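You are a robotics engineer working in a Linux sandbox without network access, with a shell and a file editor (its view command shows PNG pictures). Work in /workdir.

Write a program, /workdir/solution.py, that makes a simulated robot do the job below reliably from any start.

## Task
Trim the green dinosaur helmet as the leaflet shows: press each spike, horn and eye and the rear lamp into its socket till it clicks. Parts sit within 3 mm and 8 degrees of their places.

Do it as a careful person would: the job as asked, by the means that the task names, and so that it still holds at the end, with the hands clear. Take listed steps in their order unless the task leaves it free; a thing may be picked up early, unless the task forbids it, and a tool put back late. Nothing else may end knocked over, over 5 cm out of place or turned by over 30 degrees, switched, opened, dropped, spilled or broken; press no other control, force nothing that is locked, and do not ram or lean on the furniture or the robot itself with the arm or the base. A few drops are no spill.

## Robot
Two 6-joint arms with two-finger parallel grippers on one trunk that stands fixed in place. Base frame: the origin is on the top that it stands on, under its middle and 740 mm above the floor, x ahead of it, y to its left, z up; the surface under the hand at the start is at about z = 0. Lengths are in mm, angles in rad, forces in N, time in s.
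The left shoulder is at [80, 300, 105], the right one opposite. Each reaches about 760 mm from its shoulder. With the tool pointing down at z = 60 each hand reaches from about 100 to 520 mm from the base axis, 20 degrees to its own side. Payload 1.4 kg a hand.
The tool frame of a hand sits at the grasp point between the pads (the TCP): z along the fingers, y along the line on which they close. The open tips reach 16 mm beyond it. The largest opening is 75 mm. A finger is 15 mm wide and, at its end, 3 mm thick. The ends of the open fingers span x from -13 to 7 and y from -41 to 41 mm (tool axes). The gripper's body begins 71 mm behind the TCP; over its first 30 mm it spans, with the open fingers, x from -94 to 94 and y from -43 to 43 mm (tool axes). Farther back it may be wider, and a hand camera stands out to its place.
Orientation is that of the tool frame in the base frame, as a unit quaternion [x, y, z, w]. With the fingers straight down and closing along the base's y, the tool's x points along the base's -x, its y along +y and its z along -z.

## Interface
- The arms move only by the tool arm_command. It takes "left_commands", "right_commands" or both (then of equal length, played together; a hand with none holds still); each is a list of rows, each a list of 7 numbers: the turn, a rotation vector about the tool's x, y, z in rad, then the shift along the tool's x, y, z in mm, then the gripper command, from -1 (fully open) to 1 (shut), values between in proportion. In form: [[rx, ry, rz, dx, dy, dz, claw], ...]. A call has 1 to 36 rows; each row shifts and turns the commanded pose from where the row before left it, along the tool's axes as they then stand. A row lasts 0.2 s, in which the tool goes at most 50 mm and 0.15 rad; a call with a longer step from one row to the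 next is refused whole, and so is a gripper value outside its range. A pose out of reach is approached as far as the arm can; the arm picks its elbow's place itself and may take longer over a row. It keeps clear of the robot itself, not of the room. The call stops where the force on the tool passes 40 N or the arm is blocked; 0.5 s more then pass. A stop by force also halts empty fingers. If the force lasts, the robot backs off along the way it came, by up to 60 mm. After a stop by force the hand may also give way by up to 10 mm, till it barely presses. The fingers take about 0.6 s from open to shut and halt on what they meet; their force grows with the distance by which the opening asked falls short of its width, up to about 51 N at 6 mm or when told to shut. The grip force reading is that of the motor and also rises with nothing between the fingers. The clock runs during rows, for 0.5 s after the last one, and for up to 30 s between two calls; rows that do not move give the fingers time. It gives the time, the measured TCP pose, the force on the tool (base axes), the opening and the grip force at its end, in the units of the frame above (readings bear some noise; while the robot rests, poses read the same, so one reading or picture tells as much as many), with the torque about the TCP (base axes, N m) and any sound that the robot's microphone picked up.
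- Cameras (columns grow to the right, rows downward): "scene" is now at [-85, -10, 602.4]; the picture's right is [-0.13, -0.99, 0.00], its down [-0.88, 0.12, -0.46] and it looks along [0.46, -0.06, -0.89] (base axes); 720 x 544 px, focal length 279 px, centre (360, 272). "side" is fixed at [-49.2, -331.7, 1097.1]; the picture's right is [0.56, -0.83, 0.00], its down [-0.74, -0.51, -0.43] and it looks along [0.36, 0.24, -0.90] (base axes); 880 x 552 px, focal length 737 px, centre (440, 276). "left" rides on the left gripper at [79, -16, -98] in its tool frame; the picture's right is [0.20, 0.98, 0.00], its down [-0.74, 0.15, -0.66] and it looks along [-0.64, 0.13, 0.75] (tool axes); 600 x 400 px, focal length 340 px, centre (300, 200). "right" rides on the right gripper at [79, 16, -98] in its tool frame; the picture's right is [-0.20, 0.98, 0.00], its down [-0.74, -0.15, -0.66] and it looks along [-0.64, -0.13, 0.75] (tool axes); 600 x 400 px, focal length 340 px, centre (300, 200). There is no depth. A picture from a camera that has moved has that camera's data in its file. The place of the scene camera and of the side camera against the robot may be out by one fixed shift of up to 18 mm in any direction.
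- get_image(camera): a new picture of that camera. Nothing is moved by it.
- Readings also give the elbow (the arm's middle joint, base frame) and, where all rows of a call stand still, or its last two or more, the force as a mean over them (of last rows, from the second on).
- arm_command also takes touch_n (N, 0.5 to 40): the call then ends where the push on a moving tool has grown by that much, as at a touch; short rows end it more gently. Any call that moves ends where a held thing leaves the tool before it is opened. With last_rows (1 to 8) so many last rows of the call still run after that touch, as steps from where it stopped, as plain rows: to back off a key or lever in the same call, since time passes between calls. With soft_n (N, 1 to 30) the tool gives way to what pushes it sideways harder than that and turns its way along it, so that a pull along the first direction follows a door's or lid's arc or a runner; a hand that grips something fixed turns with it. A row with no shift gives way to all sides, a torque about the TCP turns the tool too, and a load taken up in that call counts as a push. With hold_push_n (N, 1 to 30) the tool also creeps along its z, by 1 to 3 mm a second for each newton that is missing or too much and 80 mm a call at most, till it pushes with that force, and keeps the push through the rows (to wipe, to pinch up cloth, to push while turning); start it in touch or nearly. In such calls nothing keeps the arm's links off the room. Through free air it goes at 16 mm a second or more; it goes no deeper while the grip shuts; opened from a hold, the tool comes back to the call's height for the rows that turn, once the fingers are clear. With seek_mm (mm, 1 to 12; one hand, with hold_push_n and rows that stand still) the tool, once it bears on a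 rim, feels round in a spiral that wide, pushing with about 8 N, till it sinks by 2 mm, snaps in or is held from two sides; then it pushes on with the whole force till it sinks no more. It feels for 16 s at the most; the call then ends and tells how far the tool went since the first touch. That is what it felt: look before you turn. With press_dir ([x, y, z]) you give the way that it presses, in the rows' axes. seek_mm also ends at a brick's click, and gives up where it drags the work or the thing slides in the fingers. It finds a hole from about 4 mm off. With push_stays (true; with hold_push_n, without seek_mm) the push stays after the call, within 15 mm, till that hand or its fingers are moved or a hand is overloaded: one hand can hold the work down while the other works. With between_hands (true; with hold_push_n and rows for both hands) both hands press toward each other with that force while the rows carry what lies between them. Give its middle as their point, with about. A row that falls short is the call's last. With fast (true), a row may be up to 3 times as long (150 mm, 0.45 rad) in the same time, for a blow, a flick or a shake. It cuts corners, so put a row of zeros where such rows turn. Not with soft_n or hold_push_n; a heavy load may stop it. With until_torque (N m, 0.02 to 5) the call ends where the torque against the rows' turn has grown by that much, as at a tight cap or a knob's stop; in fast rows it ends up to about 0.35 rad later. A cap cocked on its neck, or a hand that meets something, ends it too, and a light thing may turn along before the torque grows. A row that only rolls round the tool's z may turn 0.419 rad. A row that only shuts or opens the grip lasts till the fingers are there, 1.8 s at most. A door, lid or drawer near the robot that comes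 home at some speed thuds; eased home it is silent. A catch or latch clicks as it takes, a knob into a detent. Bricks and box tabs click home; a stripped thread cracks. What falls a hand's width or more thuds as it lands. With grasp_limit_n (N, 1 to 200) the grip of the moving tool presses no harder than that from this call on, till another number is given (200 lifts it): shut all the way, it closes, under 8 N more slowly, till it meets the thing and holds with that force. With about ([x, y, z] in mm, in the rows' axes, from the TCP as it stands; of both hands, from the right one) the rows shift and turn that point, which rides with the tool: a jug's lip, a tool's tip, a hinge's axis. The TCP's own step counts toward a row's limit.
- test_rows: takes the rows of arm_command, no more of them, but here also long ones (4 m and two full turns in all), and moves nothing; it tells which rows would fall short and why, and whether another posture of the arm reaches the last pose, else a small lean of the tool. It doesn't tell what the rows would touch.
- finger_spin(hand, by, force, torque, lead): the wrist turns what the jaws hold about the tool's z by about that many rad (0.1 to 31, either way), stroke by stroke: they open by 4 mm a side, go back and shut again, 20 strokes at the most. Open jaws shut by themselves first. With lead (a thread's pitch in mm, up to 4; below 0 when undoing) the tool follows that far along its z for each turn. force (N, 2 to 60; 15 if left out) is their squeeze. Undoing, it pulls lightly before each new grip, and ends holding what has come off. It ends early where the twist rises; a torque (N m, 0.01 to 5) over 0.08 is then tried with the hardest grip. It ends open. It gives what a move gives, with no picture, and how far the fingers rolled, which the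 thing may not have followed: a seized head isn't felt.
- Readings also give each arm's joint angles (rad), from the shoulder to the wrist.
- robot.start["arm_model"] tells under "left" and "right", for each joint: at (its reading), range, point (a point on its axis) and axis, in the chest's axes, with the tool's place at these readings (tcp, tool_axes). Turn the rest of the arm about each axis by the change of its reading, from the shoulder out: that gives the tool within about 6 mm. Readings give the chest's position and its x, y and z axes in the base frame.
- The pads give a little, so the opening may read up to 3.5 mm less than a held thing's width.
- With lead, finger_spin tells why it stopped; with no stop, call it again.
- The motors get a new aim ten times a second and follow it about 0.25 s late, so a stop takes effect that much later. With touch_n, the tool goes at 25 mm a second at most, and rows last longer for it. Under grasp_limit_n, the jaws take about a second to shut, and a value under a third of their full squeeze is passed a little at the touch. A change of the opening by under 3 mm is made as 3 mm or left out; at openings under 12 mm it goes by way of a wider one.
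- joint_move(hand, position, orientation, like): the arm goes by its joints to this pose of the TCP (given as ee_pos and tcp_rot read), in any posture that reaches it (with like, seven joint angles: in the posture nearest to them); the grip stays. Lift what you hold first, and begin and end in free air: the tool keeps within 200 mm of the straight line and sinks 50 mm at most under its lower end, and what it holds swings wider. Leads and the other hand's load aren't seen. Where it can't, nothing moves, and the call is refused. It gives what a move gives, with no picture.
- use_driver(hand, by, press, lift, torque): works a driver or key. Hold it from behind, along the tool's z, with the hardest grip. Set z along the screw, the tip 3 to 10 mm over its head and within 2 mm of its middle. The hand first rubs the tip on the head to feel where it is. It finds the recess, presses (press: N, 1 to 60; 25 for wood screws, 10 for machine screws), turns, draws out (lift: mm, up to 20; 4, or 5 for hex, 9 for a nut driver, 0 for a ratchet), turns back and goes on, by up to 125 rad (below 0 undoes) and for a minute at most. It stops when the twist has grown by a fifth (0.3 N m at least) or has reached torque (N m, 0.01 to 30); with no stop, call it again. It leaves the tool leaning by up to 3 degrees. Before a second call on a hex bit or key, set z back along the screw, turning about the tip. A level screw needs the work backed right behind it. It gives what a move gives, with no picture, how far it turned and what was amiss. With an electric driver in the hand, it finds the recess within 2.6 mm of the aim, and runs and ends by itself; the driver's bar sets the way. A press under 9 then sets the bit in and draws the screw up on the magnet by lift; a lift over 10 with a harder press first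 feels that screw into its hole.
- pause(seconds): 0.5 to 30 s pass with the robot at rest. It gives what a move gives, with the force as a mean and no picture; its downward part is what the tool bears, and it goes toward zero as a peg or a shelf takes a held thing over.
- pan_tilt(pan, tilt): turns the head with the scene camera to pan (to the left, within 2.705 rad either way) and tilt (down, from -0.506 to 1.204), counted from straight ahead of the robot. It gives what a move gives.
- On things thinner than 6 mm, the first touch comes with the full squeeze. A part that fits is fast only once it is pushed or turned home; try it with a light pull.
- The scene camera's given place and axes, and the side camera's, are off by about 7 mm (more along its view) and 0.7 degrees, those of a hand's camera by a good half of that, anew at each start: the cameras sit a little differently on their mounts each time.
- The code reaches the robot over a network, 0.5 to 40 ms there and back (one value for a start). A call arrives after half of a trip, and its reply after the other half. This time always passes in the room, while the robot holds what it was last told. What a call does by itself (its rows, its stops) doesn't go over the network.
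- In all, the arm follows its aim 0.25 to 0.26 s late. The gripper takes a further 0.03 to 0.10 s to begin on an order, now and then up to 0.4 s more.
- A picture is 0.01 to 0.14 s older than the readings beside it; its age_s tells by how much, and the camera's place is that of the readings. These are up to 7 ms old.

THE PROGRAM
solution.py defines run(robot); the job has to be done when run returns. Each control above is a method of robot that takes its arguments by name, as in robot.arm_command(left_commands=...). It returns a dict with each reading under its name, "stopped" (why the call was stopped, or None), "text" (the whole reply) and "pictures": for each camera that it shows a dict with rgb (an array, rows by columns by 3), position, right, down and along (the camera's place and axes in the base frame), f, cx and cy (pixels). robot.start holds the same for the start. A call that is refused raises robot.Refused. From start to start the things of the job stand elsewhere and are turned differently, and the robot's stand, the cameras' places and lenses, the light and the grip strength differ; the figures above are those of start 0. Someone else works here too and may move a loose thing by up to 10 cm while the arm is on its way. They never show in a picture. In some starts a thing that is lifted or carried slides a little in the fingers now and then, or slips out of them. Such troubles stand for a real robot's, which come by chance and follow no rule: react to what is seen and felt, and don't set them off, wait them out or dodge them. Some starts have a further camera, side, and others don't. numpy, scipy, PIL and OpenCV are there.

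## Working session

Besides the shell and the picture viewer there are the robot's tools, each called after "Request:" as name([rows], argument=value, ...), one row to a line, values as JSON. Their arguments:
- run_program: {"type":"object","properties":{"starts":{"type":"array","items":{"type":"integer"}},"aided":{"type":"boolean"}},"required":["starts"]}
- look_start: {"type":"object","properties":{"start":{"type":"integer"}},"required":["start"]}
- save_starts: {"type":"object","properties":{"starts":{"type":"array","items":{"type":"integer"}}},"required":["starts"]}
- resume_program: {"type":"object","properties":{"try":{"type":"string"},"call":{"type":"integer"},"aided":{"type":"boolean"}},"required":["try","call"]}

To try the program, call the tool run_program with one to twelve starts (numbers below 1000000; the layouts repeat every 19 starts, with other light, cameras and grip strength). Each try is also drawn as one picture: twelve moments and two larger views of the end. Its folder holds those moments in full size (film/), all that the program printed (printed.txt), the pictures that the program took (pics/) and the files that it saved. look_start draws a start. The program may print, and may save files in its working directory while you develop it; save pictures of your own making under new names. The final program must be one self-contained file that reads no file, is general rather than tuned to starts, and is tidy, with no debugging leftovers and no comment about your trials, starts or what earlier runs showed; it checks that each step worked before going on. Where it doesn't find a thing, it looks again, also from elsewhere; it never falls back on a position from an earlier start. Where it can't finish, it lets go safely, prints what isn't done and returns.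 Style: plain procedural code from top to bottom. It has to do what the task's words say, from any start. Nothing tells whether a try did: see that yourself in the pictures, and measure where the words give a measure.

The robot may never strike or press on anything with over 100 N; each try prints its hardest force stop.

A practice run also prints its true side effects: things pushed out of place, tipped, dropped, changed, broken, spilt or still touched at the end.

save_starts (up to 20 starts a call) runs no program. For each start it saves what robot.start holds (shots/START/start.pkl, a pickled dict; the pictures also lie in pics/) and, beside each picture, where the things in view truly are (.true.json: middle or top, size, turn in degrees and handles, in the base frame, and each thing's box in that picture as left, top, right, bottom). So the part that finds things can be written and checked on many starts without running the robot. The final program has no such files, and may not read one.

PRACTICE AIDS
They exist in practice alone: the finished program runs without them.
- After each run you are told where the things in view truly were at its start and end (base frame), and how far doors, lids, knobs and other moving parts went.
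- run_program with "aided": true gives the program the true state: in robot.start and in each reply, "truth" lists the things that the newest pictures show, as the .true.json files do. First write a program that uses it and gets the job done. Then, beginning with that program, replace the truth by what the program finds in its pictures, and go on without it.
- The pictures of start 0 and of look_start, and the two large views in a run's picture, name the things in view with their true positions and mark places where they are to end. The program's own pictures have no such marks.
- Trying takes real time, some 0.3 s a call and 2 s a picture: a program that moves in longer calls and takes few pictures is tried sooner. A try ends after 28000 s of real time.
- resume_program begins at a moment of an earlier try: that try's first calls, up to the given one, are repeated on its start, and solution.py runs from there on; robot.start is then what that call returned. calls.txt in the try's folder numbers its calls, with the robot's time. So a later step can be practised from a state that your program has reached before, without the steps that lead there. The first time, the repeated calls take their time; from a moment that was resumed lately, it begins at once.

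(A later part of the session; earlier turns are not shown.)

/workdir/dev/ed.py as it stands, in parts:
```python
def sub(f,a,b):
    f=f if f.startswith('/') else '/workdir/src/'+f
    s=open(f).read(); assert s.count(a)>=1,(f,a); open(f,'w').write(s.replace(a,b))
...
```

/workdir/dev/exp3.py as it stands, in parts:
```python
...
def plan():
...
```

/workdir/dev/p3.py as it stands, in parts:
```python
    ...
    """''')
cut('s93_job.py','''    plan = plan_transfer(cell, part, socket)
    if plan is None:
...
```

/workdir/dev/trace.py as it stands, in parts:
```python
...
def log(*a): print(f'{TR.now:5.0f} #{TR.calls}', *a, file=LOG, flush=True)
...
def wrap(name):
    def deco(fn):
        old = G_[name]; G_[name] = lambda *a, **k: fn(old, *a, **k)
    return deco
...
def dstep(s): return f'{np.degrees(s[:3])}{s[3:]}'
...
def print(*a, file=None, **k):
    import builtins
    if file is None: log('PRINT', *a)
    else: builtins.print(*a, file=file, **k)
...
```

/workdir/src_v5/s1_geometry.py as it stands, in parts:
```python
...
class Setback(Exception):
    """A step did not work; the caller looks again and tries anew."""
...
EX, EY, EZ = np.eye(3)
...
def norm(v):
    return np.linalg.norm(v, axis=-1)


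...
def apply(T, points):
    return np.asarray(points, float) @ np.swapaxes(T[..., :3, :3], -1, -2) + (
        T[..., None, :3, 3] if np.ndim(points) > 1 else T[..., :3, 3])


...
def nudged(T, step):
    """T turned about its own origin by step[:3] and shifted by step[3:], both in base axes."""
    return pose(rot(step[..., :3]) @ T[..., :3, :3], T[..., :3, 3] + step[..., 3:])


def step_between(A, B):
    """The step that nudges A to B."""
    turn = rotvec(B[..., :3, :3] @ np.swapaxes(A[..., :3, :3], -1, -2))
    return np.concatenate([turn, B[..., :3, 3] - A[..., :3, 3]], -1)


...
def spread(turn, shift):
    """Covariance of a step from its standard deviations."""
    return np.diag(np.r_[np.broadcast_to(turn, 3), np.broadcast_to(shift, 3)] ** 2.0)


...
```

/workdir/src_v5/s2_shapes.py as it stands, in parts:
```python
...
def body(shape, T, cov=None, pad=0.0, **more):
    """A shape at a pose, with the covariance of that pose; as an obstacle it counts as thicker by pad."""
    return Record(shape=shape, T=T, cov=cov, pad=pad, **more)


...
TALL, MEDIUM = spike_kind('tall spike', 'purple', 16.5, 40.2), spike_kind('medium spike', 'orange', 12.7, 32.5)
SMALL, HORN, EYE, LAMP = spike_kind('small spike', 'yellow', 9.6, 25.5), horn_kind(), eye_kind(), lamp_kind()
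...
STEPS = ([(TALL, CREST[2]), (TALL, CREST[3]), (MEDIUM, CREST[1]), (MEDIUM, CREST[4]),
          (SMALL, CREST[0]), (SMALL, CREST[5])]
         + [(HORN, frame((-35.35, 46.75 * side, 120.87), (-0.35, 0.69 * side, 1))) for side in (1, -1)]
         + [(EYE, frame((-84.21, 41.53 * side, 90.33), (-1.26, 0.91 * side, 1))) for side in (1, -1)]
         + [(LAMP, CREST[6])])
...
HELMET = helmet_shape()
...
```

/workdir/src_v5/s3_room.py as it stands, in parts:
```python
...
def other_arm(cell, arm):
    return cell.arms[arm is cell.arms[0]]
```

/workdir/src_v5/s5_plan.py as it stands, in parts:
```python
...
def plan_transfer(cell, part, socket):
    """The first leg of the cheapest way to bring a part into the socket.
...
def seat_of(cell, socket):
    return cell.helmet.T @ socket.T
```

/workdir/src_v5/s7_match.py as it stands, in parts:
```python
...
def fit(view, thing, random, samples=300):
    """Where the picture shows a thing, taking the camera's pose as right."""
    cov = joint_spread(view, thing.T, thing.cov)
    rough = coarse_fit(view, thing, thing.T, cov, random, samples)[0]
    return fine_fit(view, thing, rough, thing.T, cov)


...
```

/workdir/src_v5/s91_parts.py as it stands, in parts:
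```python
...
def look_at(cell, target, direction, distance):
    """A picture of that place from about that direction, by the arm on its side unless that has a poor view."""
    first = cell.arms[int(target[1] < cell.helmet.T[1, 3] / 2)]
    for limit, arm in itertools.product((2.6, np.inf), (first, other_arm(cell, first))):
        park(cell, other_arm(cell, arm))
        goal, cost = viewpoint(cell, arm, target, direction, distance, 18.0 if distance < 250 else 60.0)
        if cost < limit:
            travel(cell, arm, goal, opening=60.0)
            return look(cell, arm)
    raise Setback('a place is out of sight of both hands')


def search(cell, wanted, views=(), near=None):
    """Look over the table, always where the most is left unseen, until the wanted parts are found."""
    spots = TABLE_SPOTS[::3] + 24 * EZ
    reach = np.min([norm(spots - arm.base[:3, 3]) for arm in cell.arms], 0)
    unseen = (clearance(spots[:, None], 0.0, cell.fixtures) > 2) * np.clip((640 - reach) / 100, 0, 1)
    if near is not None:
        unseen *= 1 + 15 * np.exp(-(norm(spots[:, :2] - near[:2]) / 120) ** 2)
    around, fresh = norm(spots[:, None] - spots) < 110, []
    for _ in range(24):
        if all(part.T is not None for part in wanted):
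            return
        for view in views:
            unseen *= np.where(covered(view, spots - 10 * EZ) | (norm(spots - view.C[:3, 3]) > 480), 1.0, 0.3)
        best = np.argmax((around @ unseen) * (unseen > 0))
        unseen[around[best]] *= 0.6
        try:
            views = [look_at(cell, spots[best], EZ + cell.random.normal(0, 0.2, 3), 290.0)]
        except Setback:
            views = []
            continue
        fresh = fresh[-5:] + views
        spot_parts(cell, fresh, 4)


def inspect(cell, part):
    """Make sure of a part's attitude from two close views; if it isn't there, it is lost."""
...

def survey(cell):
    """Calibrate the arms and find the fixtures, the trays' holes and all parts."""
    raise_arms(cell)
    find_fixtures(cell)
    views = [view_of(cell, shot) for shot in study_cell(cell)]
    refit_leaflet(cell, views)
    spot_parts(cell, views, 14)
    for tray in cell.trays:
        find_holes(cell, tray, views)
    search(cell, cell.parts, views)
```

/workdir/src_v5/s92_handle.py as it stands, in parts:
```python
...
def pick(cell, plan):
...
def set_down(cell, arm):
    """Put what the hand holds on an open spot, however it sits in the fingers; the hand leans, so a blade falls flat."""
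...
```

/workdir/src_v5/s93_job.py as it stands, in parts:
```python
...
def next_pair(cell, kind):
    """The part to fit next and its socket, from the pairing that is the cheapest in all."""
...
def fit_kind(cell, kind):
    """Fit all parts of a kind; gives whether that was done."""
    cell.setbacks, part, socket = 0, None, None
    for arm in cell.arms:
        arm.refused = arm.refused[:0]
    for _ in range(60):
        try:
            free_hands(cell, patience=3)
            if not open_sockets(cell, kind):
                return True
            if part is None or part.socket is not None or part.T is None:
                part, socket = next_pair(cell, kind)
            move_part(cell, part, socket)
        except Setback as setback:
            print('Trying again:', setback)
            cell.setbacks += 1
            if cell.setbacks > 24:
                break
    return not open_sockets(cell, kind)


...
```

```bash
cd /workdir; python - <<'E'
import sys; sys.path.insert(0,'dev')
from ed import *
sub('s91_parts.py', """    first = cell.arms[int(target[1] < cell.helmet.T[1, 3] / 2)]
    for limit, arm in itertools.product((2.6, np.inf), (first, other_arm(cell, first))):
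""", """    first = cell.arms[int(target[1] < cell.helmet.T[1, 3] / 2)]
    free = [arm for arm in (first, other_arm(cell, first)) if arm.held is None]
    for limit, arm in itertools.product((2.6, np.inf), free):
""")
sub('s91_parts.py', """        except Setback:
            views = []
            continue
        fresh""", """        except Setback:
            views, unseen = [], unseen * (norm(spots - spots[best]) > 50)
            continue
        fresh""")
sub('s91_parts.py', """def survey(cell):""", """def check_helmet(cell):
    \"\"\"Follow the helmet, with its trim, if it has been shifted or turned; gives whether it is still to be found.\"\"\"
    helmet = cell.helmet
    guesses = [body(HELMET, helmet.T, spread((0.01, 0.01, 0.04), (4, 4, 1)) * doubt ** 2, stands_for=helmet)
               for doubt in (1, 3, 6, 6)]
    for direction in ((-0.3, 0, 1), (-0.6, 0.5, 1), (-0.6, -0.5, 1)):
        view = look_at(cell, helmet.T[:3, 3] + 190 * EZ, direction, 250.0)
        found = max((fit(view, guess, cell.random, 1500) for guess in guesses), key=lambda found: found.score)
        if found.score > 0.42:
            sockets = np.array([T[:3, 3] for _, T in STEPS])
            if norm(apply(found.T, sockets) - apply(helmet.T, sockets)).max() > 6:
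                helmet.T = found.T
                for part in cell.parts:
                    part.T = part.T if part.socket is None else seat_of(cell, part.socket)
            return True
    return False


def survey(cell):""")
sub('s93_job.py', """    cell.setbacks, part, socket = 0, None, None
""", """    cell.setbacks, checks, part, socket = 0, 0, None, None
""")
sub('s93_job.py', """                return True
            if part is None""", """                return True
            if checks < cell.setbacks // 3:
                checks += 1
                if not check_helmet(cell):
                    print('The helmet is not to be found upright.')
                    break
            if part is None""")
E
cat >> dev/trace.py <<'E'
@wrap('check_helmet')
def _(old, cell):
    T = cell.helmet.T; ok = old(cell); log('CHECK', ok, f'{TR.fit.score:.2f}', dstep(step_between(T, cell.helmet.T))); return ok
E
cat > dev/exp7.py <<'E'
_survey = survey
def survey(cell):
    _survey(cell)
    T = cell.helmet.T
    for s in ((0,0,0,0,0,0),(0,0,0.15,5,-4,0),(0,0,-0.1,30,25,0),(0.02,0,0.1,-20,-35,0)):
        cell.helmet.T = nudged(T, np.array(s, float)); check_helmet(cell); log('  error', dstep(step_between(T, cell.helmet.T)))
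    cell.helmet.T = T
    for kind in (TALL, SMALL, LAMP, HORN):
        part, socket = next_pair(cell, kind); inspect(cell, part); plan = plan_transfer(cell, part, socket); pick(cell, plan); set_down(cell, plan.arm)
        search(cell, [part], near=part.last_place); log('FOUND', part.T is not None and (part.T[:3, 3], part.T[:3, 2]))
    raise Setback('end of experiment')
E
cat dev/build.sh; cat dev/exp7.py dev/trace.py > /tmp/t.py; cat dev/trace.py dev/exp7.py > /tmp/t.py; dev/build.sh /tmp/t.py; python -c "import solution"; cd dev; OMP_NUM_THREADS=1 timeout 500 python plan2.py "[0]" 3 8 11 13 -v -p
```

```text
#!/bin/bash
# usage: build.sh [extra files]
cd /workdir; cat src/s[0-9]*.py "$@" > solution.py; python -m py_compile solution.py && wc -l solution.py
2359 solution.py
3/0 lam(394,-32)t0 r22p5>H!nowatch r22p-40>T l22p85>Sw2.4
3/0 r12p20>Sw2.7 | r12p20>Sw2.7 | l27p-45>Hw3.1 r12p15>Sw2.4 | l44p-60>T l27p-45>Hw4.6 r12p40>Sw2.6 | l27p-45>Hw2.8 r12p55>Sw2.6 | r27p110>T r27p55>Hw1.7 r12p-5>Sw2.8 | r19p0>Sw2.9 | l19p25>Sw3.3 | r27p30>Sw2.9 | r27p-5>Sw3.4 | r22p5>H!nowatch r22p-40>T l22p85>Sw2.4
8/0 hor(156,-326)t90 r19p80>T l19p65>S!nowatch
8/0 r12p20>Sw2.7 | r12p25>Sw2.6 | r27p55>Hw1.7 r12p10>Sw2.5 | l27p270>T l27p-45>Hw2.4 r12p40>Sw2.6 | l27p65>T l27p55>Hw2.1 r12p10>Sw2.7 | r27p290>T l27p-45>Hw1.9 r12p50>Sw2.5 | l19p0>Sw3.2 | r19p80>T l19p65>S!nowatch | l27p-5>Sw3.6 | r27p-20>Sw3.3 | l22p75>Sw2.1
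11/0 r12p20>Sw2.9 | r12p20>Sw2.5 | l27p90>T r27p-45>Hw2.8 r12p5>Sw2.6 | r27p290>T r27p-45>Hw2.3 r12p40>Sw2.5 | r27p-45>Hw1.9 r12p50>Sw2.8 | r27p90>T r27p55>Hw1.7 r12p-5>Sw2.7 | l19p20>Sw3.4 | r19p-40>Sw1.9 | l27p0>Sw3.5 | r27p-40>Sw2.9 | l28p20>T l28p45>T l22p85>Sw2.8
```

Request:
run_program(starts=[1])

```text
start 1: the program ran to its end; ended at 414 s after 212 calls; force stops 0; side effects: none; picture: runs/025_start1/film.png
truly, at the start (base frame, mm): small spike middle [190.0, 186.0, 6.0], turned 51.0 degrees; tall spike middle [408.0, 80.0, 33.0], turned -90.0 degrees; tall spike middle [333.0, -460.0, 33.0], turned -90.0 degrees; medium spike middle [397.0, 315.0, 6.0], turned 51.0 degrees; small spike middle [384.0, -267.0, 6.0], turned -121.0 degrees; dinosaur horn middle [456.0, 112.0, 25.0], turned -53.0 degrees; dinosaur horn middle [391.0, -546.0, 9.0], turned -179.0 degrees; dinosaur eye middle [542.0, -12.0, 16.0], turned 165.0 degrees; dinosaur eye middle [263.0, -559.0, 16.0], turned -43.0 degrees; rear lamp middle [115.0, -43.0, 15.0], turned -65.0 degrees; dinosaur helmet middle [370.0, -120.0, 78.0], turned -90.0 degrees; leaflet middle [630.0, -371.0, 133.0], turned -92.0 degrees
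truly, at the end (base frame, mm): small spike middle [189.0, 208.0, 6.0], turned 140.0 degrees; tall spike middle [408.0, 80.0, 33.0], turned -90.0 degrees; tall spike middle [182.0, 94.0, 6.0], turned -3.0 degrees; medium spike middle [397.0, 315.0, 6.0], turned 51.0 degrees; small spike middle [384.0, -267.0, 6.0], turned -121.0 degrees; dinosaur horn middle [301.0, 362.0, 25.0], turned -112.0 degrees; dinosaur horn middle [391.0, -546.0, 9.0], turned -179.0 degrees; dinosaur eye middle [542.0, -12.0, 16.0], turned 165.0 degrees; dinosaur eye middle [263.0, -559.0, 16.0], turned -43.0 degrees; rear lamp middle [164.0, -532.0, 12.0], turned 61.0 degrees; leaflet middle [630.0, -371.0, 133.0], turned -92.0 degrees; dinosaur helmet middle [370.0, -120.0, 78.0], turned -90.0 degrees
real 537 sim 414 clicked 0
```

```bash
cd /workdir; grep -E "CHECK|error|PICK|SETDOWN|FOUND|SETBACK|HEARD|search|SURVEY" runs/025_start1/trace.txt | cut -c1-150
```

```text
  124 #73 SURVEY [] [4, 3]
  157 #76 CHECK True 0.69 [0.0 0.0 0.0][0.0 0.0 0.0]
  157 #76   error [0.0 0.0 0.0][0.0 0.0 0.0]
  159 #79 CHECK True 0.69 [ 0.3  0.2 -8.5][-4.7  4.9  1.5]
  159 #79   error [0.3 0.2 0.1][0.3 0.9 1.5]
  161 #82 CHECK True 0.68 [0.4 0.3 6.0][-30.6 -22.4   1.1]
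  161 #82   error [0.4 0.3 0.2][-0.6  2.6  1.1]
  164 #85 CHECK True 0.68 [-0.8  0.0 -5.7][20.2 35.9  2.1]
  164 #85   error [ 0.4 -0.0  0.1][0.2 0.9 2.1]
  173 #91 PICK tall spike right w12 p20 c0.0 ->S 0.1 [ 341.8 -121.1  139.8]
  186 #101 SETDOWN
  208 #114 search [175.0  90.0  24.0]
  208 #114 FOUND (array([172.9, 104.9,   5.8]), array([ 0.5, -0.9,  0.0]))
  238 #120 PICK small spike left w27 p85 c1.2 ->T 10.7 [300.0 352.8   6.0]
  257 #132 SETDOWN
  279 #145 search [190.0 195.0  24.0]
  279 #145 FOUND (array([186.1, 202.0,   6.0]), array([ 0.0,  1.0, -0.0]))
  300 #155 PICK lamp right w22 p50 c0.2 ->T 8.5 [138.4 -97.3  20.6]
  325 #166 SETDOWN
  347 #178 search [ 145.0 -525.0   24.0]
  347 #178 FOUND (array([ 159.1, -532.0,   10.6]), array([ 0.9, -0.5, -0.1]))
  372 #188 PICK horn left w19 p5 c0.0 ->S 0.4 [332.5 -73.7 122.3]
  392 #199 SETDOWN
  406 #210 search [310.0 360.0  24.0]
  406 #210 FOUND (array([299.6, 359.0,  11.0]), array([-0.0,  0.0,  1.0]))
  406 #210 SETBACK end of experiment
```

```bash
cd /workdir; dev/build.sh dev/trace.py
```

```text
2348 solution.py
```

Request:
run_program(starts=[21,23,28,29,33,34,35,36,37,41,46,49])

```text
start 21: the program ran to its end; ended at 1106 s after 787 calls; force stops 0; side effects: dino helmet is still touched; dino spike3 is still touched; dino horn2 is still touched; picture: runs/026_start21/film.png
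truly, at the start (base frame, mm): small spike middle [249.0, 74.0, 6.0], turned -63.0 degrees; medium spike middle [161.0, -540.0, 6.0], turned -161.0 degrees; tall spike middle [408.0, 30.0, 33.0], turned -90.0 degrees; tall spike middle [333.0, -510.0, 33.0], turned -90.0 degrees; medium spike middle [153.0, -28.0, 6.0], turned -78.0 degrees; small spike middle [482.0, -360.0, 6.0], turned 32.0 degrees; dinosaur horn middle [459.0, -37.0, 25.0], turned 67.0 degrees; dinosaur horn middle [322.0, -304.0, 25.0], turned 46.0 degrees; dinosaur eye middle [237.0, 193.0, 16.0], turned -53.0 degrees; dinosaur eye middle [463.0, -463.0, 16.0], turned 20.0 degrees; rear lamp middle [504.0, 190.0, 15.0], turned -45.0 degrees; dinosaur helmet middle [370.0, -170.0, 78.0], turned -90.0 degrees; leaflet middle [615.0, -446.0, 133.0], turned -91.0 degrees
truly, at the end (base frame, mm): small spike middle [236.0, -516.0, 110.0], turned 48.0 degrees; medium spike middle [253.0, -535.0, 133.0], turned 48.0 degrees; tall spike middle [275.0, -558.0, 150.0], turned -132.0 degrees; tall spike middle [301.0, -582.0, 154.0], turned -132.0 degrees; medium spike middle [328.0, -604.0, 146.0], turned -132.0 degrees; small spike middle [352.0, -623.0, 130.0], turned -131.0 degrees; dinosaur horn middle [306.0, -509.0, 136.0], turned 71.0 degrees; dinosaur horn middle [231.0, -590.0, 123.0], turned 168.0 degrees; dinosaur eye middle [237.0, 193.0, 16.0], turned -53.0 degrees; dinosaur eye middle [495.0, -596.0, 13.0], turned -49.0 degrees; rear lamp middle [504.0, 190.0, 15.0], turned -45.0 degrees; dinosaur helmet middle [306.0, -573.0, 76.0], turned -132.0 degrees; leaflet middle [615.0, -446.0, 133.0], turned -91.0 degrees
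real 2462 sim 1106 clicked 7

start 23: the program ran to its end; ended at 1742 s after 1077 calls; force stops 0; side effects: none; picture: runs/026_start23/film.png
truly, at the start (base frame, mm): small spike middle [203.0, -53.0, 6.0], turned 105.0 degrees; medium spike middle [287.0, -315.0, 6.0], turned 43.0 degrees; tall spike middle [408.0, 30.0, 33.0], turned -90.0 degrees; tall spike middle [333.0, -510.0, 33.0], turned -90.0 degrees; medium spike middle [129.0, 52.0, 6.0], turned -168.0 degrees; small spike middle [475.0, -449.0, 6.0], turned 126.0 degrees; dinosaur horn middle [345.0, 283.0, 25.0], turned 128.0 degrees; dinosaur horn middle [166.0, -306.0, 25.0], turned 168.0 degrees; dinosaur eye middle [275.0, 240.0, 16.0], turned 138.0 degrees; dinosaur eye middle [508.0, -537.0, 14.0], turned 93.0 degrees; rear lamp middle [590.0, -16.0, 15.0], turned 159.0 degrees; dinosaur helmet middle [370.0, -170.0, 78.0], turned -90.0 degrees; leaflet middle [614.0, -547.0, 133.0], turned -90.0 degrees
truly, at the end (base frame, mm): small spike middle [438.0, -175.0, 130.0], turned -92.0 degrees; medium spike middle [408.0, -173.0, 147.0], turned -93.0 degrees; tall spike middle [338.0, -170.0, 154.0], turned -93.0 degrees; tall spike middle [374.0, -172.0, 157.0], turned -93.0 degrees; medium spike middle [307.0, -169.0, 138.0], turned 87.0 degrees; small spike middle [281.0, -167.0, 116.0], turned 87.0 degrees; dinosaur horn middle [330.0, -114.0, 134.0], turned -168.0 degrees; dinosaur horn middle [326.0, -225.0, 133.0], turned -43.0 degrees; dinosaur eye middle [282.0, -123.0, 93.0], turned 100.0 degrees; dinosaur eye middle [278.0, -212.0, 93.0], turned 138.0 degrees; rear lamp middle [464.0, -176.0, 103.0], turned 88.0 degrees; leaflet middle [614.0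, -547.0, 133.0], turned -90.0 degrees; dinosaur helmet middle [368.0, -171.0, 78.0], turned -93.0 degrees
real 3397 sim 1742 clicked 11

start 28: the program ran to its end; ended at 1943 s after 1241 calls; force stops 0; side effects: none; picture: runs/026_start28/film.png
truly, at the start (base frame, mm): small spike middle [204.0, 94.0, 6.0], turned -111.0 degrees; medium spike middle [298.0, -561.0, 6.0], turned -110.0 degrees; tall spike middle [408.0, 80.0, 33.0], turned -90.0 degrees; tall spike middle [333.0, -460.0, 33.0], turned -90.0 degrees; medium spike middle [236.0, 167.0, 6.0], turned -54.0 degrees; small spike middle [319.0, -260.0, 6.0], turned 95.0 degrees; dinosaur horn middle [362.0, 325.0, 25.0], turned 54.0 degrees; dinosaur horn middle [185.0, -202.0, 10.0], turned 34.0 degrees; dinosaur eye middle [290.0, 300.0, 16.0], turned -63.0 degrees; dinosaur eye middle [472.0, -335.0, 16.0], turned -24.0 degrees; rear lamp middle [521.0, 217.0, 15.0], turned -113.0 degrees; dinosaur helmet middle [370.0, -120.0, 78.0], turned -90.0 degrees; leaflet middle [609.0, -469.0, 133.0], turned -88.0 degrees
truly, at the end (base frame, mm): small spike middle [441.0, -123.0, 130.0], turned -93.0 degrees; medium spike middle [309.0, -116.0, 138.0], turned 87.0 degrees; tall spike middle [377.0, -120.0, 157.0], turned -93.0 degrees; tall spike middle [341.0, -118.0, 154.0], turned -93.0 degrees; medium spike middle [411.0, -121.0, 147.0], turned -93.0 degrees; small spike middle [283.0, -115.0, 116.0], turned -92.0 degrees; dinosaur horn middle [333.0, -61.0, 134.0], turned -10.0 degrees; dinosaur horn middle [328.0, -172.0, 133.0], turned 39.0 degrees; dinosaur eye middle [284.0, -70.0, 93.0], turned -159.0 degrees; dinosaur eye middle [280.0, -159.0, 93.0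], turned -27.0 degrees; rear lamp middle [466.0, -124.0, 103.0], turned 87.0 degrees; leaflet middle [609.0, -469.0, 133.0], turned -88.0 degrees; dinosaur helmet middle [371.0, -119.0, 78.0], turned -93.0 degrees
real 3725 sim 1943 clicked 11

start 29: the program ran to its end; ended at 2157 s after 1275 calls; force stops 0; side effects: none; picture: runs/026_start29/film.png
truly, at the start (base frame, mm): small spike middle [373.0, 191.0, 6.0], turned -41.0 degrees; medium spike middle [178.0, -386.0, 6.0], turned 38.0 degrees; tall spike middle [408.0, -20.0, 33.0], turned -90.0 degrees; tall spike middle [333.0, -560.0, 33.0], turned -90.0 degrees; medium spike middle [246.0, 153.0, 6.0], turned 33.0 degrees; small spike middle [344.0, -359.0, 6.0], turned 169.0 degrees; dinosaur horn middle [433.0, 172.0, 25.0], turned 27.0 degrees; dinosaur horn middle [199.0, -541.0, 25.0], turned -168.0 degrees; dinosaur eye middle [459.0, -8.0, 16.0], turned -28.0 degrees; dinosaur eye middle [146.0, -279.0, 16.0], turned 39.0 degrees; rear lamp middle [165.0, 193.0, 15.0], turned 59.0 degrees; dinosaur helmet middle [370.0, -220.0, 78.0], turned -90.0 degrees; leaflet middle [639.0, -467.0, 133.0], turned -101.0 degrees
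truly, at the end (base frame, mm): small spike middle [439.0, -222.0, 130.0], turned -91.0 degrees; medium spike middle [410.0, -222.0, 147.0], turned -91.0 degrees; tall spike middle [375.0, -221.0, 157.0], turned -91.0 degrees; tall spike middle [340.0, -221.0, 154.0], turned -91.0 degrees; medium spike middle [308.0, -220.0, 138.0], turned -91.0 degrees; small spike middle [282.0, -220.0, 116.0], turned 89.0 degrees; dinosaur horn middle [329.0, -276.0, 133.0], turned 116.0 degrees; dinosaur horn middle [330.0, -164.0, 134.0], turned -178.0 degrees; dinosaur eye middle [281.0, -175.0, 93.0], turned -154.0 degrees; dinosaur eye middle [280.0, -264.0, 93.0], turned 97.0 degrees; rear lamp middle [465.0, -223.0, 103.0], turned 90.0 degrees; dinosaur helmet middle [370.0, -221.0, 78.0], turned -91.0 degrees; leaflet middle [639.0, -467.0, 133.0], turned -101.0 degrees
real 3899 sim 2157 clicked 11

start 33: the program ran to its end; ended at 1567 s after 1008 calls; force stops 0; side effects: none; picture: runs/026_start33/film.png
truly, at the start (base frame, mm): small spike middle [219.0, 163.0, 6.0], turned -49.0 degrees; medium spike middle [208.0, -563.0, 6.0], turned 115.0 degrees; tall spike middle [408.0, 80.0, 33.0], turned -90.0 degrees; tall spike middle [333.0, -460.0, 33.0], turned -90.0 degrees; medium spike middle [562.0, 25.0, 6.0], turned -110.0 degrees; small spike middle [430.0, -542.0, 6.0], turned 175.0 degrees; dinosaur horn middle [488.0, 198.0, 25.0], turned -105.0 degrees; dinosaur horn middle [491.0, -364.0, 9.0], turned 88.0 degrees; dinosaur eye middle [286.0, 217.0, 16.0], turned 84.0 degrees; dinosaur eye middle [261.0, -318.0, 13.0], turned 166.0 degrees; rear lamp middle [181.0, 3.0, 15.0], turned -175.0 degrees; dinosaur helmet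 middle [370.0, -120.0, 78.0], turned -90.0 degrees; leaflet middle [612.0, -480.0, 133.0], turned -104.0 degrees
truly, at the end (base frame, mm): small spike middle [438.0, -120.0, 130.0], turned -89.0 degrees; medium spike middle [307.0, -120.0, 138.0], turned 90.0 degrees; tall spike middle [374.0, -120.0, 157.0], turned -90.0 degrees; tall spike middle [338.0, -120.0, 154.0], turned -90.0 degrees; medium spike middle [409.0, -120.0, 147.0], turned 90.0 degrees; small spike middle [281.0, -120.0, 116.0], turned -89.0 degrees; dinosaur horn middle [328.0, -175.0, 133.0], turned 136.0 degrees; dinosaur horn middle [328.0, -65.0, 133.0], turned -60.0 degrees; dinosaur eye middle [280.0, -164.0, 93.0], turned -83.0 degrees; dinosaur eye middle [280.0, -76.0, 93.0], turned -122.0 degrees; rear lamp middle [464.0, -120.0, 103.0], turned -90.0 degrees; leaflet middle [621.0, -482.0, 133.0], turned -105.0 degrees; dinosaur helmet middle [368.0, -120.0, 78.0], turned -90.0 degrees
real 3158 sim 1567 clicked 11

start 34: the program ran to its end; ended at 2603 s after 1570 calls; force stops 0; side effects: none; picture: runs/026_start34/film.png
truly, at the start (base frame, mm): small spike middle [486.0, 151.0, 6.0], turned -15.0 degrees; medium spike middle [258.0, -372.0, 6.0], turned -92.0 degrees; tall spike middle [408.0, -20.0, 33.0], turned -90.0 degrees; tall spike middle [333.0, -560.0, 33.0], turned -90.0 degrees; medium spike middle [221.0, -54.0, 6.0], turned 59.0 degrees; small spike middle [476.0, -401.0, 6.0], turned -134.0 degrees; dinosaur horn middle [233.0, 115.0, 25.0], turned 138.0 degrees; dinosaur horn middle [214.0, -463.0, 25.0], turned -127.0 degrees; dinosaur eye middle [265.0, 39.0, 16.0], turned -142.0 degrees; dinosaur eye middle [315.0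, -613.0, 16.0], turned -103.0 degrees; rear lamp middle [430.0, -80.0, 13.0], turned -147.0 degrees; dinosaur helmet middle [370.0, -220.0, 78.0], turned -90.0 degrees; leaflet middle [646.0, -521.0, 133.0], turned -99.0 degrees
truly, at the end (base frame, mm): small spike middle [438.0, -225.0, 130.0], turned -92.0 degrees; medium spike middle [307.0, -219.0, 138.0], turned -92.0 degrees; tall spike middle [374.0, -222.0, 157.0], turned -93.0 degrees; tall spike middle [338.0, -220.0, 154.0], turned -93.0 degrees; medium spike middle [408.0, -223.0, 147.0], turned -93.0 degrees; small spike middle [281.0, -217.0, 116.0], turned 88.0 degrees; dinosaur horn middle [331.0, -165.0, 133.0], turned 45.0 degrees; dinosaur horn middle [326.0, -275.0, 133.0], turned -111.0 degrees; dinosaur eye middle [278.0, -262.0, 93.0], turned 152.0 degrees; dinosaur eye middle [282.0, -173.0, 93.0], turned 104.0 degrees; rear lamp middle [464.0, -226.0, 103.0], turned 88.0 degrees; dinosaur helmet middle [368.0, -222.0, 78.0], turned -93.0 degrees; leaflet middle [646.0, -521.0, 133.0], turned -99.0 degrees
real 4781 sim 2603 clicked 11

start 35: the program ran to its end; ended at 1960 s after 1142 calls; force stops 0; side effects: none; picture: runs/026_start35/film.png
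truly, at the start (base frame, mm): small spike middle [209.0, 134.0, 6.0], turned -128.0 degrees; medium spike middle [271.0, -317.0, 6.0], turned -157.0 degrees; tall spike middle [408.0, 30.0, 33.0], turned -90.0 degrees; tall spike middle [333.0, -510.0, 33.0], turned -90.0 degrees; medium spike middle [485.0, 249.0, 6.0], turned -34.0 degrees; small spike middle [479.0, -360.0, 6.0], turned -140.0 degrees; dinosaur horn middle [245.0, 155.0, 9.0], turned 88.0 degrees; dinosaur horn middle [195.0, -514.0, 25.0], turned 8.0 degrees; dinosaur eye middle [254.0, 21.0, 16.0], turned -57.0 degrees; dinosaur eye middle [492.0, -524.0, 16.0], turned -35.0 degrees; rear lamp middle [529.0, 154.0, 15.0], turned 102.0 degrees; dinosaur helmet middle [370.0, -170.0, 78.0], turned -90.0 degrees; leaflet middle [629.0, -449.0, 133.0], turned -93.0 degrees
truly, at the end (base frame, mm): small spike middle [281.0, -170.0, 116.0], turned -91.0 degrees; medium spike middle [307.0, -170.0, 138.0], turned 89.0 degrees; tall spike middle [339.0, -170.0, 154.0], turned -91.0 degrees; tall spike middle [375.0, -171.0, 157.0], turned -91.0 degrees; medium spike middle [409.0, -171.0, 147.0], turned -91.0 degrees; small spike middle [439.0, -172.0, 130.0], turned -90.0 degrees; dinosaur horn middle [330.0, -115.0, 133.0], turned -7.0 degrees; dinosaur horn middle [328.0, -225.0, 133.0], turned -168.0 degrees; dinosaur eye middle [280.0, -214.0, 93.0], turned 43.0 degrees; dinosaur eye middle [280.0, -125.0, 94.0], turned -133.0 degrees; rear lamp middle [465.0, -172.0, 103.0], turned 90.0 degrees; dinosaur helmet middle [369.0, -171.0, 78.0], turned -91.0 degrees; leaflet middle [636.0, -450.0, 133.0], turned -94.0 degrees
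real 3647 sim 1960 clicked 11

start 36: the program ran to its end; ended at 1923 s after 1303 calls; force stops 0; side effects: none; picture: runs/026_start36/film.png
truly, at the start (base frame, mm): small spike middle [213.0, 167.0, 6.0], turned -129.0 degrees; medium spike middle [228.0, -300.0, 13.0], turned 93.0 degrees; tall spike middle [408.0, 80.0, 33.0], turned -90.0 degrees; tall spike middle [333.0, -460.0, 33.0], turned -90.0 degrees; medium spike middle [239.0, 240.0, 6.0], turned -16.0 degrees; small spike middle [407.0, -543.0, 6.0], turned 58.0 degrees; dinosaur horn middle [493.0, 191.0, 25.0], turned 108.0 degrees; dinosaur horn middle [416.0, -264.0, 14.0], turned -7.0 degrees; dinosaur eye middle [252.0, 65.0, 16.0], turned -98.0 degrees; dinosaur eye middle [483.0, -297.0, 16.0], turned -6.0 degrees; rear lamp middle [414.0, 275.0, 13.0], turned 110.0 degrees; leaflet middle [635.0, -437.0, 133.0], turned -96.0 degrees; dinosaur helmet middle [370.0, -120.0, 78.0], turned -90.0 degrees
truly, at the end (base frame, mm): small spike middle [281.0, -122.0, 116.0], turned 92.0 degrees; medium spike middle [409.0, -118.0, 147.0], turned 92.0 degrees; tall spike middle [375.0, -119.0, 157.0], turned -88.0 degrees; tall spike middle [339.0, -120.0, 154.0], turned -89.0 degrees; medium spike middle [307.0, -121.0, 138.0], turned 92.0 degrees; small spike middle [439.0, -117.0, 130.0], turned -87.0 degrees; dinosaur horn middle [327.0, -65.0, 133.0], turned -166.0 degrees; dinosaur horn middle [330.0, -175.0, 133.0], turned 25.0 degrees; dinosaur eye middle [281.0, -166.0, 93.0], turned -68.0 degrees; dinosaur eye middle [279.0, -77.0, 93.0], turned 76.0 degrees; rear lamp middle [464.0, -116.0, 103.0], turned -89.0 degrees; leaflet middle [635.0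, -437.0, 133.0], turned -96.0 degrees; dinosaur helmet middle [369.0, -119.0, 78.0], turned -88.0 degrees
real 3654 sim 1923 clicked 11

start 37: the program ran to its end; ended at 1326 s after 898 calls; force stops 0; side effects: none; picture: runs/026_start37/film.png
truly, at the start (base frame, mm): small spike middle [139.0, 110.0, 6.0], turned 84.0 degrees; medium spike middle [467.0, -388.0, 6.0], turned -95.0 degrees; tall spike middle [408.0, -20.0, 33.0], turned -90.0 degrees; tall spike middle [333.0, -560.0, 33.0], turned -90.0 degrees; medium spike middle [256.0, 59.0, 6.0], turned 32.0 degrees; small spike middle [245.0, -611.0, 6.0], turned -170.0 degrees; dinosaur horn middle [482.0, 202.0, 25.0], turned 7.0 degrees; dinosaur horn middle [207.0, -274.0, 25.0], turned 91.0 degrees; dinosaur eye middle [491.0, 61.0, 16.0], turned 3.0 degrees; dinosaur eye middle [376.0, -355.0, 16.0], turned -106.0 degrees; rear lamp middle [170.0, 46.0, 15.0], turned 41.0 degrees; dinosaur helmet middle [370.0, -220.0, 78.0], turned -90.0 degrees; leaflet middle [618.0, -536.0, 133.0], turned -89.0 degrees
truly, at the end (base frame, mm): small spike middle [284.0, -226.0, 116.0], turned 93.0 degrees; medium spike middle [412.0, -219.0, 147.0], turned -88.0 degrees; tall spike middle [377.0, -221.0, 157.0], turned -87.0 degrees; tall spike middle [342.0, -223.0, 154.0], turned -87.0 degrees; medium spike middle [310.0, -224.0, 138.0], turned -87.0 degrees; small spike middle [441.0, -218.0, 130.0], turned -87.0 degrees; dinosaur horn middle [329.0, -168.0, 133.0], turned 58.0 degrees; dinosaur horn middle [334.0, -278.0, 133.0], turned 174.0 degrees; dinosaur eye middle [281.0, -181.0, 93.0], turned -93.0 degrees; dinosaur eye middle [285.0, -270.0, 93.0], turned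 0.0 degrees; rear lamp middle [467.0, -217.0, 103.0], turned 93.0 degrees; dinosaur helmet middle [372.0, -221.0, 78.0], turned -87.0 degrees; leaflet middle [618.0, -536.0, 133.0], turned -89.0 degrees
real 2732 sim 1326 clicked 11

start 41: the program ran to its end; ended at 630 s after 347 calls; force stops 0; side effects: none; picture: runs/026_start41/film.png
truly, at the start (base frame, mm): small spike middle [221.0, 59.0, 6.0], turned -177.0 degrees; medium spike middle [150.0, -227.0, 6.0], turned 62.0 degrees; tall spike middle [358.0, 30.0, 33.0], turned -90.0 degrees; tall spike middle [283.0, -510.0, 33.0], turned -90.0 degrees; medium spike middle [179.0, 13.0, 6.0], turned 81.0 degrees; small spike middle [365.0, -313.0, 6.0], turned -168.0 degrees; dinosaur horn middle [536.0, 80.0, 25.0], turned 178.0 degrees; dinosaur horn middle [161.0, -473.0, 25.0], turned 123.0 degrees; dinosaur eye middle [90.0, -53.0, 16.0], turned 40.0 degrees; dinosaur eye middle [282.0, -315.0, 16.0], turned -45.0 degrees; rear lamp middle [394.0, -32.0, 15.0], turned -162.0 degrees; dinosaur helmet middle [320.0, -170.0, 78.0], turned -90.0 degrees; leaflet middle [553.0, -517.0, 133.0], turned -105.0 degrees
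truly, at the end (base frame, mm): small spike middle [221.0, 59.0, 6.0], turned -177.0 degrees; medium spike middle [142.0, -270.0, 6.0], turned 45.0 degrees; tall spike middle [291.0, -170.0, 154.0], turned -90.0 degrees; tall spike middle [327.0, -170.0, 157.0], turned -91.0 degrees; medium spike middle [259.0, -170.0, 138.0], turned 90.0 degrees; small spike middle [365.0, -313.0, 6.0], turned -168.0 degrees; dinosaur horn middle [536.0, 80.0, 25.0], turned 178.0 degrees; dinosaur horn middle [161.0, -473.0, 25.0], turned 123.0 degrees; dinosaur eye middle [90.0, -53.0, 16.0], turned 40.0 degrees; dinosaur eye middle [282.0, -315.0, 16.0], turned -45.0 degrees; rear lamp middle [394.0, -32.0, 15.0], turned -162.0 degrees; leaflet middle [553.0, -517.0, 133.0], turned -105.0 degrees; dinosaur helmet middle [321.0, -170.0, 78.0], turned -90.0 degrees
real 1271 sim 630 clicked 3

start 46: the program ran to its end; ended at 1984 s after 1139 calls; force stops 0; side effects: none; picture: runs/026_start46/film.png
truly, at the start (base frame, mm): small spike middle [143.0, 234.0, 6.0], turned 130.0 degrees; medium spike middle [371.0, -369.0, 6.0], turned -105.0 degrees; tall spike middle [308.0, 80.0, 33.0], turned -90.0 degrees; tall spike middle [233.0, -460.0, 33.0], turned -90.0 degrees; medium spike middle [104.0, 16.0, 6.0], turned 119.0 degrees; small spike middle [289.0, -264.0, 6.0], turned 70.0 degrees; dinosaur horn middle [303.0, 330.0, 25.0], turned 123.0 degrees; dinosaur horn middle [168.0, -320.0, 9.0], turned 45.0 degrees; dinosaur eye middle [23.0, 106.0, 16.0], turned -146.0 degrees; dinosaur eye middle [188.0, -519.0, 16.0], turned 125.0 degrees; rear lamp middle [282.0, 23.0, 19.0], turned -101.0 degrees; leaflet middle [540.0, -415.0, 133.0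], turned -99.0 degrees; dinosaur helmet middle [270.0, -120.0, 78.0], turned -90.0 degrees
truly, at the end (base frame, mm): small spike middle [182.0, -123.0, 116.0], turned -88.0 degrees; medium spike middle [208.0, -122.0, 138.0], turned 91.0 degrees; tall spike middle [275.0, -120.0, 157.0], turned -88.0 degrees; tall spike middle [240.0, -121.0, 154.0], turned -88.0 degrees; medium spike middle [310.0, -118.0, 147.0], turned -88.0 degrees; small spike middle [339.0, -117.0, 130.0], turned 92.0 degrees; dinosaur horn middle [227.0, -66.0, 133.0], turned 43.0 degrees; dinosaur horn middle [232.0, -176.0, 133.0], turned -113.0 degrees; dinosaur eye middle [182.0, -168.0, 93.0], turned -159.0 degrees; dinosaur eye middle [179.0, -79.0, 93.0], turned -125.0 degrees; rear lamp middle [365.0, -116.0, 103.0], turned -89.0 degrees; leaflet middle [540.0, -415.0, 133.0], turned -99.0 degrees; dinosaur helmet middle [269.0, -120.0, 78.0], turned -88.0 degrees
real 3569 sim 1984 clicked 11

start 49: the program ran to its end; ended at 1438 s after 879 calls; force stops 0; side effects: none; picture: runs/026_start49/film.png
truly, at the start (base frame, mm): small spike middle [180.0, 35.0, 6.0], turned -38.0 degrees; medium spike middle [406.0, -313.0, 6.0], turned -144.0 degrees; tall spike middle [358.0, 30.0, 33.0], turned -90.0 degrees; tall spike middle [283.0, -510.0, 33.0], turned -90.0 degrees; medium spike middle [450.0, 113.0, 6.0], turned 100.0 degrees; small spike middle [348.0, -614.0, 6.0], turned -165.0 degrees; dinosaur horn middle [319.0, -22.0, 25.0], turned 122.0 degrees; dinosaur horn middle [141.0, -286.0, 25.0], turned -152.0 degrees; dinosaur eye middle [219.0, 230.0, 16.0], turned -64.0 degrees; dinosaur eye middle [222.0, -593.0, 16.0], turned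 54.0 degrees; rear lamp middle [256.0, -30.0, 11.0], turned -2.0 degrees; dinosaur helmet middle [320.0, -170.0, 78.0], turned -90.0 degrees; leaflet middle [593.0, -465.0, 133.0], turned -96.0 degrees
truly, at the end (base frame, mm): small spike middle [234.0, -166.0, 116.0], turned 88.0 degrees; medium spike middle [362.0, -170.0, 147.0], turned -93.0 degrees; tall spike middle [292.0, -168.0, 154.0], turned -91.0 degrees; tall spike middle [327.0, -169.0, 157.0], turned -92.0 degrees; medium spike middle [260.0, -167.0, 138.0], turned -92.0 degrees; small spike middle [391.0, -171.0, 130.0], turned -91.0 degrees; dinosaur horn middle [280.0, -223.0, 133.0], turned 110.0 degrees; dinosaur horn middle [141.0, -286.0, 25.0], turned -152.0 degrees; dinosaur eye middle [219.0, 230.0, 16.0], turned -64.0 degrees; dinosaur eye middle [222.0, -593.0, 16.0], turned 54.0 degrees; rear lamp middle [256.0, -30.0, 11.0], turned -2.0 degrees; leaflet middle [593.0, -465.0, 133.0], turned -96.0 degrees; dinosaur helmet middle [322.0, -169.0, 78.0], turned -92.0 degrees
real 2921 sim 1438 clicked 7
```

```bash
cd /workdir; python dev/sm.py 026 | cut -c1-220 | head -120
```

```text
== 21 real 2462 sim 1106 clicked 7 taps 111113131112
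   #636 horn R w19 p-10 c0.0 #646 ->S !#687 horn did not click [2]
   #688 again #688 ->S !#698 hole is not to be seen 
   #699 again #699 ->S !#709 hole is not to be seen !#710 SETDOWN !#715 something holds R arm back 
== 23 real 3397 sim 1742 clicked 11 taps 11111211121111311
   #622 horn L w19 p0 c0.0 #631 ->S !#634 L arm was stopped: stopped in row 8 (L hand): held thing L tool; comma 
   #646 horn L w19 p60 c0.0 #659 ->S !#682 L arm was stopped: stopped in row 3 (L hand): arm was blocked (hand on !#684 horn did not click [1]
   #685 again #685 ->S !#723 a place is out of sight of both hands [1]
   #888 eye L w27 p60 c0.0 #899 ->S !#940 L arm was stopped: stopped in row 3 (L hand): arm was blocked (hand on !#940 eye did not click [3]
   #997 lamp R w22 p50 c0.2 !#1001 something holds R arm back 
   #1001 lamp R w22 p50 c0.2 #1015 ->T !#1017 R arm would fall short 
== 28 real 3725 sim 1943 clicked 11 taps 211111111141311112
   #306 medium L w27 p-45 c2.0 #318 ->H !#319 L arm was stopped: stopped in row 3 (L hand): held thing L tool; comma 
   #697 horn L w19 p70 c0.0 !#701 L arm would fall short 
   #701 horn L w19 p75 c0.4 !#702 L arm would fall short 
   #702 horn L w19 p70 c0.6 !#703 L arm would fall short 
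   #706 horn L w19 p75 c0.4 !#709 L arm would fall short 
   #728 horn L w19 p70 c0.6 !#732 L arm would fall short 
   #758 horn R w19 p50 c0.2 !#763 horn is not where it was 
   #897 eye R w27 p-15 c0.0 #910 ->S !#935 eye did not click [1]
   #936 again #936 ->S !#965 eye did not click [1]
   #966 again #966 ->S !#994 eye did not click !#995 SETDOWN [1]
   #1017 eye R w27 p55 c0.7 !#1026 fingers do not get down beside eye 
   #1033 eye R w27 p55 c0.3 !#1043 fingers do not get down beside eye 
   #1050 eye R w27 p55 c0.7 !#1059 fingers do not get down beside eye 
   #1069 eye R w27 p55 c0.3 !#1078 fingers do not get down beside eye 
== 29 real 3899 sim 2157 clicked 11 taps 1111121111112113
    !#30 something holds L arm back 
   #213 medium R w12 p10 c0.0 !#225 fingers do not get down beside medium 
   #637 horn R w19 p45 c0.2 !#650 horn was not gripped squarely 
   #697 horn R w19 p30 c0.4 #709 ->S !#745 horn is not where it was !#773 a place is out of sight of both hands [1]
   #866 eye R w27 p-35 c0.2 !#878 fingers do not get down beside eye 
   #940 eye L w27 p30 c0.3 #954 ->S !#960 something holds R arm back [1]
   #995 lamp R w22 p50 c0.2 !#1002 lamp is not where it was 
   #1013 lamp L w28 p140 c2.0 !#1022 fingers do not get down beside lamp 
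   #1029 lamp L w28 p140 c2.0 !#1039 fingers do not get down beside lamp 
   #1053 lamp L w28 p140 c2.0 !#1062 fingers do not get down beside lamp 
   #1090 lamp L w28 p-40 c2.0 !#1099 fingers do not get down beside lamp 
   #1107 lamp L w41 p75 c0.4 !#1120 SETDOWN 
   #1137 lamp R w41 p110 c0.3 !#1138 something holds L arm back 
   #1144 lamp R w41 p110 c0.9 !#1156 SETDOWN 
   #1205 lamp L w22 p85 c1.6 #1217 ->S !#1267 L arm was stopped: stopped in row 3 (L hand): arm was blocked; command [3]
== 33 real 3158 sim 1567 clicked 11 taps 111311111113112
   #486 small R w27 p270 c0.6 !#498 SETDOWN !#499 something holds R arm back 
   #682 horn R w19 p85 c0.4 #695 ->S !#696 something holds R arm back 
   #783 eye R w27 p75 c0.0 !#792 fingers do not get down beside eye 
   #895 lamp R w41 p50 c1.6 !#907 SETDOWN 
== 34 real 4781 sim 2603 clicked 11 taps 112111111211111191111111
   #414 small R w27 p50 c2.2 !#420 small is not where it was 
   #497 small R w12 p0 c0.1 #508 ->S !#511 something holds R arm back 
   #716 horn L w19 p0 c0.0 #725 ->S !#731 something holds R arm back [1]
   #815 eye R w27 p-20 c0.0 #826 ->S !#851 eye did not click [1]
   #852 again #852 ->S !#880 eye did not click [1]
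   #881 again #881 ->S !#908 eye did not click !#909 SETDOWN [1]
   #935 eye L w27 p80 c0.0 #946 ->S !#1046 peg did not find its hole !#1047 SETDOWN [10]
   #1120 eye L w27 p140 c0.2 !#1131 SETDOWN 
   #1150 eye R w27 p15 c0.0 #1162 ->S !#1187 eye did not click [1]
   #1188 again #1188 ->S !#1214 eye did not click [1]
   #1224 again #1224 ->S !#1249 eye did not click !#1250 SETDOWN [1]
   #1349 eye R w27 p-45 c0.0 #1360 ->S !#1391 something holds L arm back [1]
   #1400 lamp R w22 p30 c0.1 !#1414 SETDOWN 
   #1469 lamp L w22 p85 c1.0 #1479 ->S !#1482 something holds L arm back 
   #1482 again #1482 ->S !#1502 a pose is out of reach [1]
== 35 real 3647 sim 1960 clicked 11 taps 111121112121111
   #480 small L w27 p55 c2.2 #492 ->H !#495 HEARD ['heard: thud'] !#495 L arm was stopped: stopped in row 4 (L hand): held thing L tool; comma 
   #670 horn R w19 p60 c0.0 !#675 something holds R arm back 
   #723 eye R w27 p230 c0.0 !#728 eye is not where it was 
   #810 eye L w27 p230 c0.0 !#822 SETDOWN 
   #916 eye L w27 p140 c0.0 !#925 SETDOWN 
   #1019 lamp L w22 p-40 c0.0 !#1023 lamp is not where it was 
   #1033 lamp L w22 p-40 c0.2 !#1036 lamp is not where it was 
   #1045 lamp L w22 p-40 c0.0 !#1048 lamp is not where it was 
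== 36 real 3654 sim 1923 clicked 11 taps 11111114911311111111
   #315 medium R w12 p220 c0.0 !#325 SETDOWN 
   #433 small R w27 p-45 c2.3 #446 ->H !#452 something holds L arm back [1]
   #582 small L w27 p55 c2.2 #592 ->H !#719 peg did not find its hole [10]
   #947 eye R w27 p10 c0.0 #956 ->S !#981 eye did not click [1]
   #982 again #982 ->S !#1011 eye did not click [1]
   #1082 eye L w27 p80 c0.0 #1092 ->S !#1112 L arm was stopped: stopped in row 3 (L hand): arm was blocked (hand on !#1117 eye did not click [1]
   #1124 again #1124 ->S !#1146 L arm was stopped: stopped in row 3 (L hand): arm was blocked (hand on !#1151 eye did not click [1]
== 37 real 2732 sim 1326 clicked 11 taps 1111131111213111
   #824 lamp L w22 p85 c1.0 #836 ->S !#863 something holds L arm back [1]
   #863 again #863 ->S !#890 L arm was stopped: stopped in row 3 (L hand): arm was blocked; command [1]
== 41 real 1271 sim 630 clicked 3 taps 1111
   #261 medium L w29 p-60 c4.3 !#265 L arm would fall short 
   #265 medium L w29 p-55 c4.3 !#266 L arm would fall short 
   #266 medium L w44 p120 c2.0 !#267 L arm would fall short 
   #270 medium L w44 p120 c2.0 !#273 L arm would fall short !#285 a place is out of sight of both hands !#331 no way to grip or to push medium 
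== 46 real 3569 sim 1984 clicked 11 taps 111111111111112
    !#92 a place is out of sight of both hands 
   SURVEY ['lamp'] [4, 3] 
   #564 small L w27 p240 c1.3 !#566 L arm would fall short 
   #680 horn L w19 p0 c0.0 !#685 horn is not where it was 
   #765 horn L w19 p65 c0.0 #775 ->S !#793 L arm was stopped: stopped in row 3 (L hand): arm was blocked; command [1]
   #855 eye R w27 p30 c0.3 #867 ->S !#909 a place is out of sight of both hands !#990 lamp is not where it was [1]
   #1036 lamp L w28 p240 c2.0 !#1040 lamp is not where it was 
   #1051 lamp L w28 p60 c2.0 !#1056 lamp is not where it was 
== 49 real 2921 sim 1438 clicked 7 taps 11111111121
   #794 horn R w19 p-5 c0.0 #809 ->S !#839 a place is out of sight of both hands [1]
```

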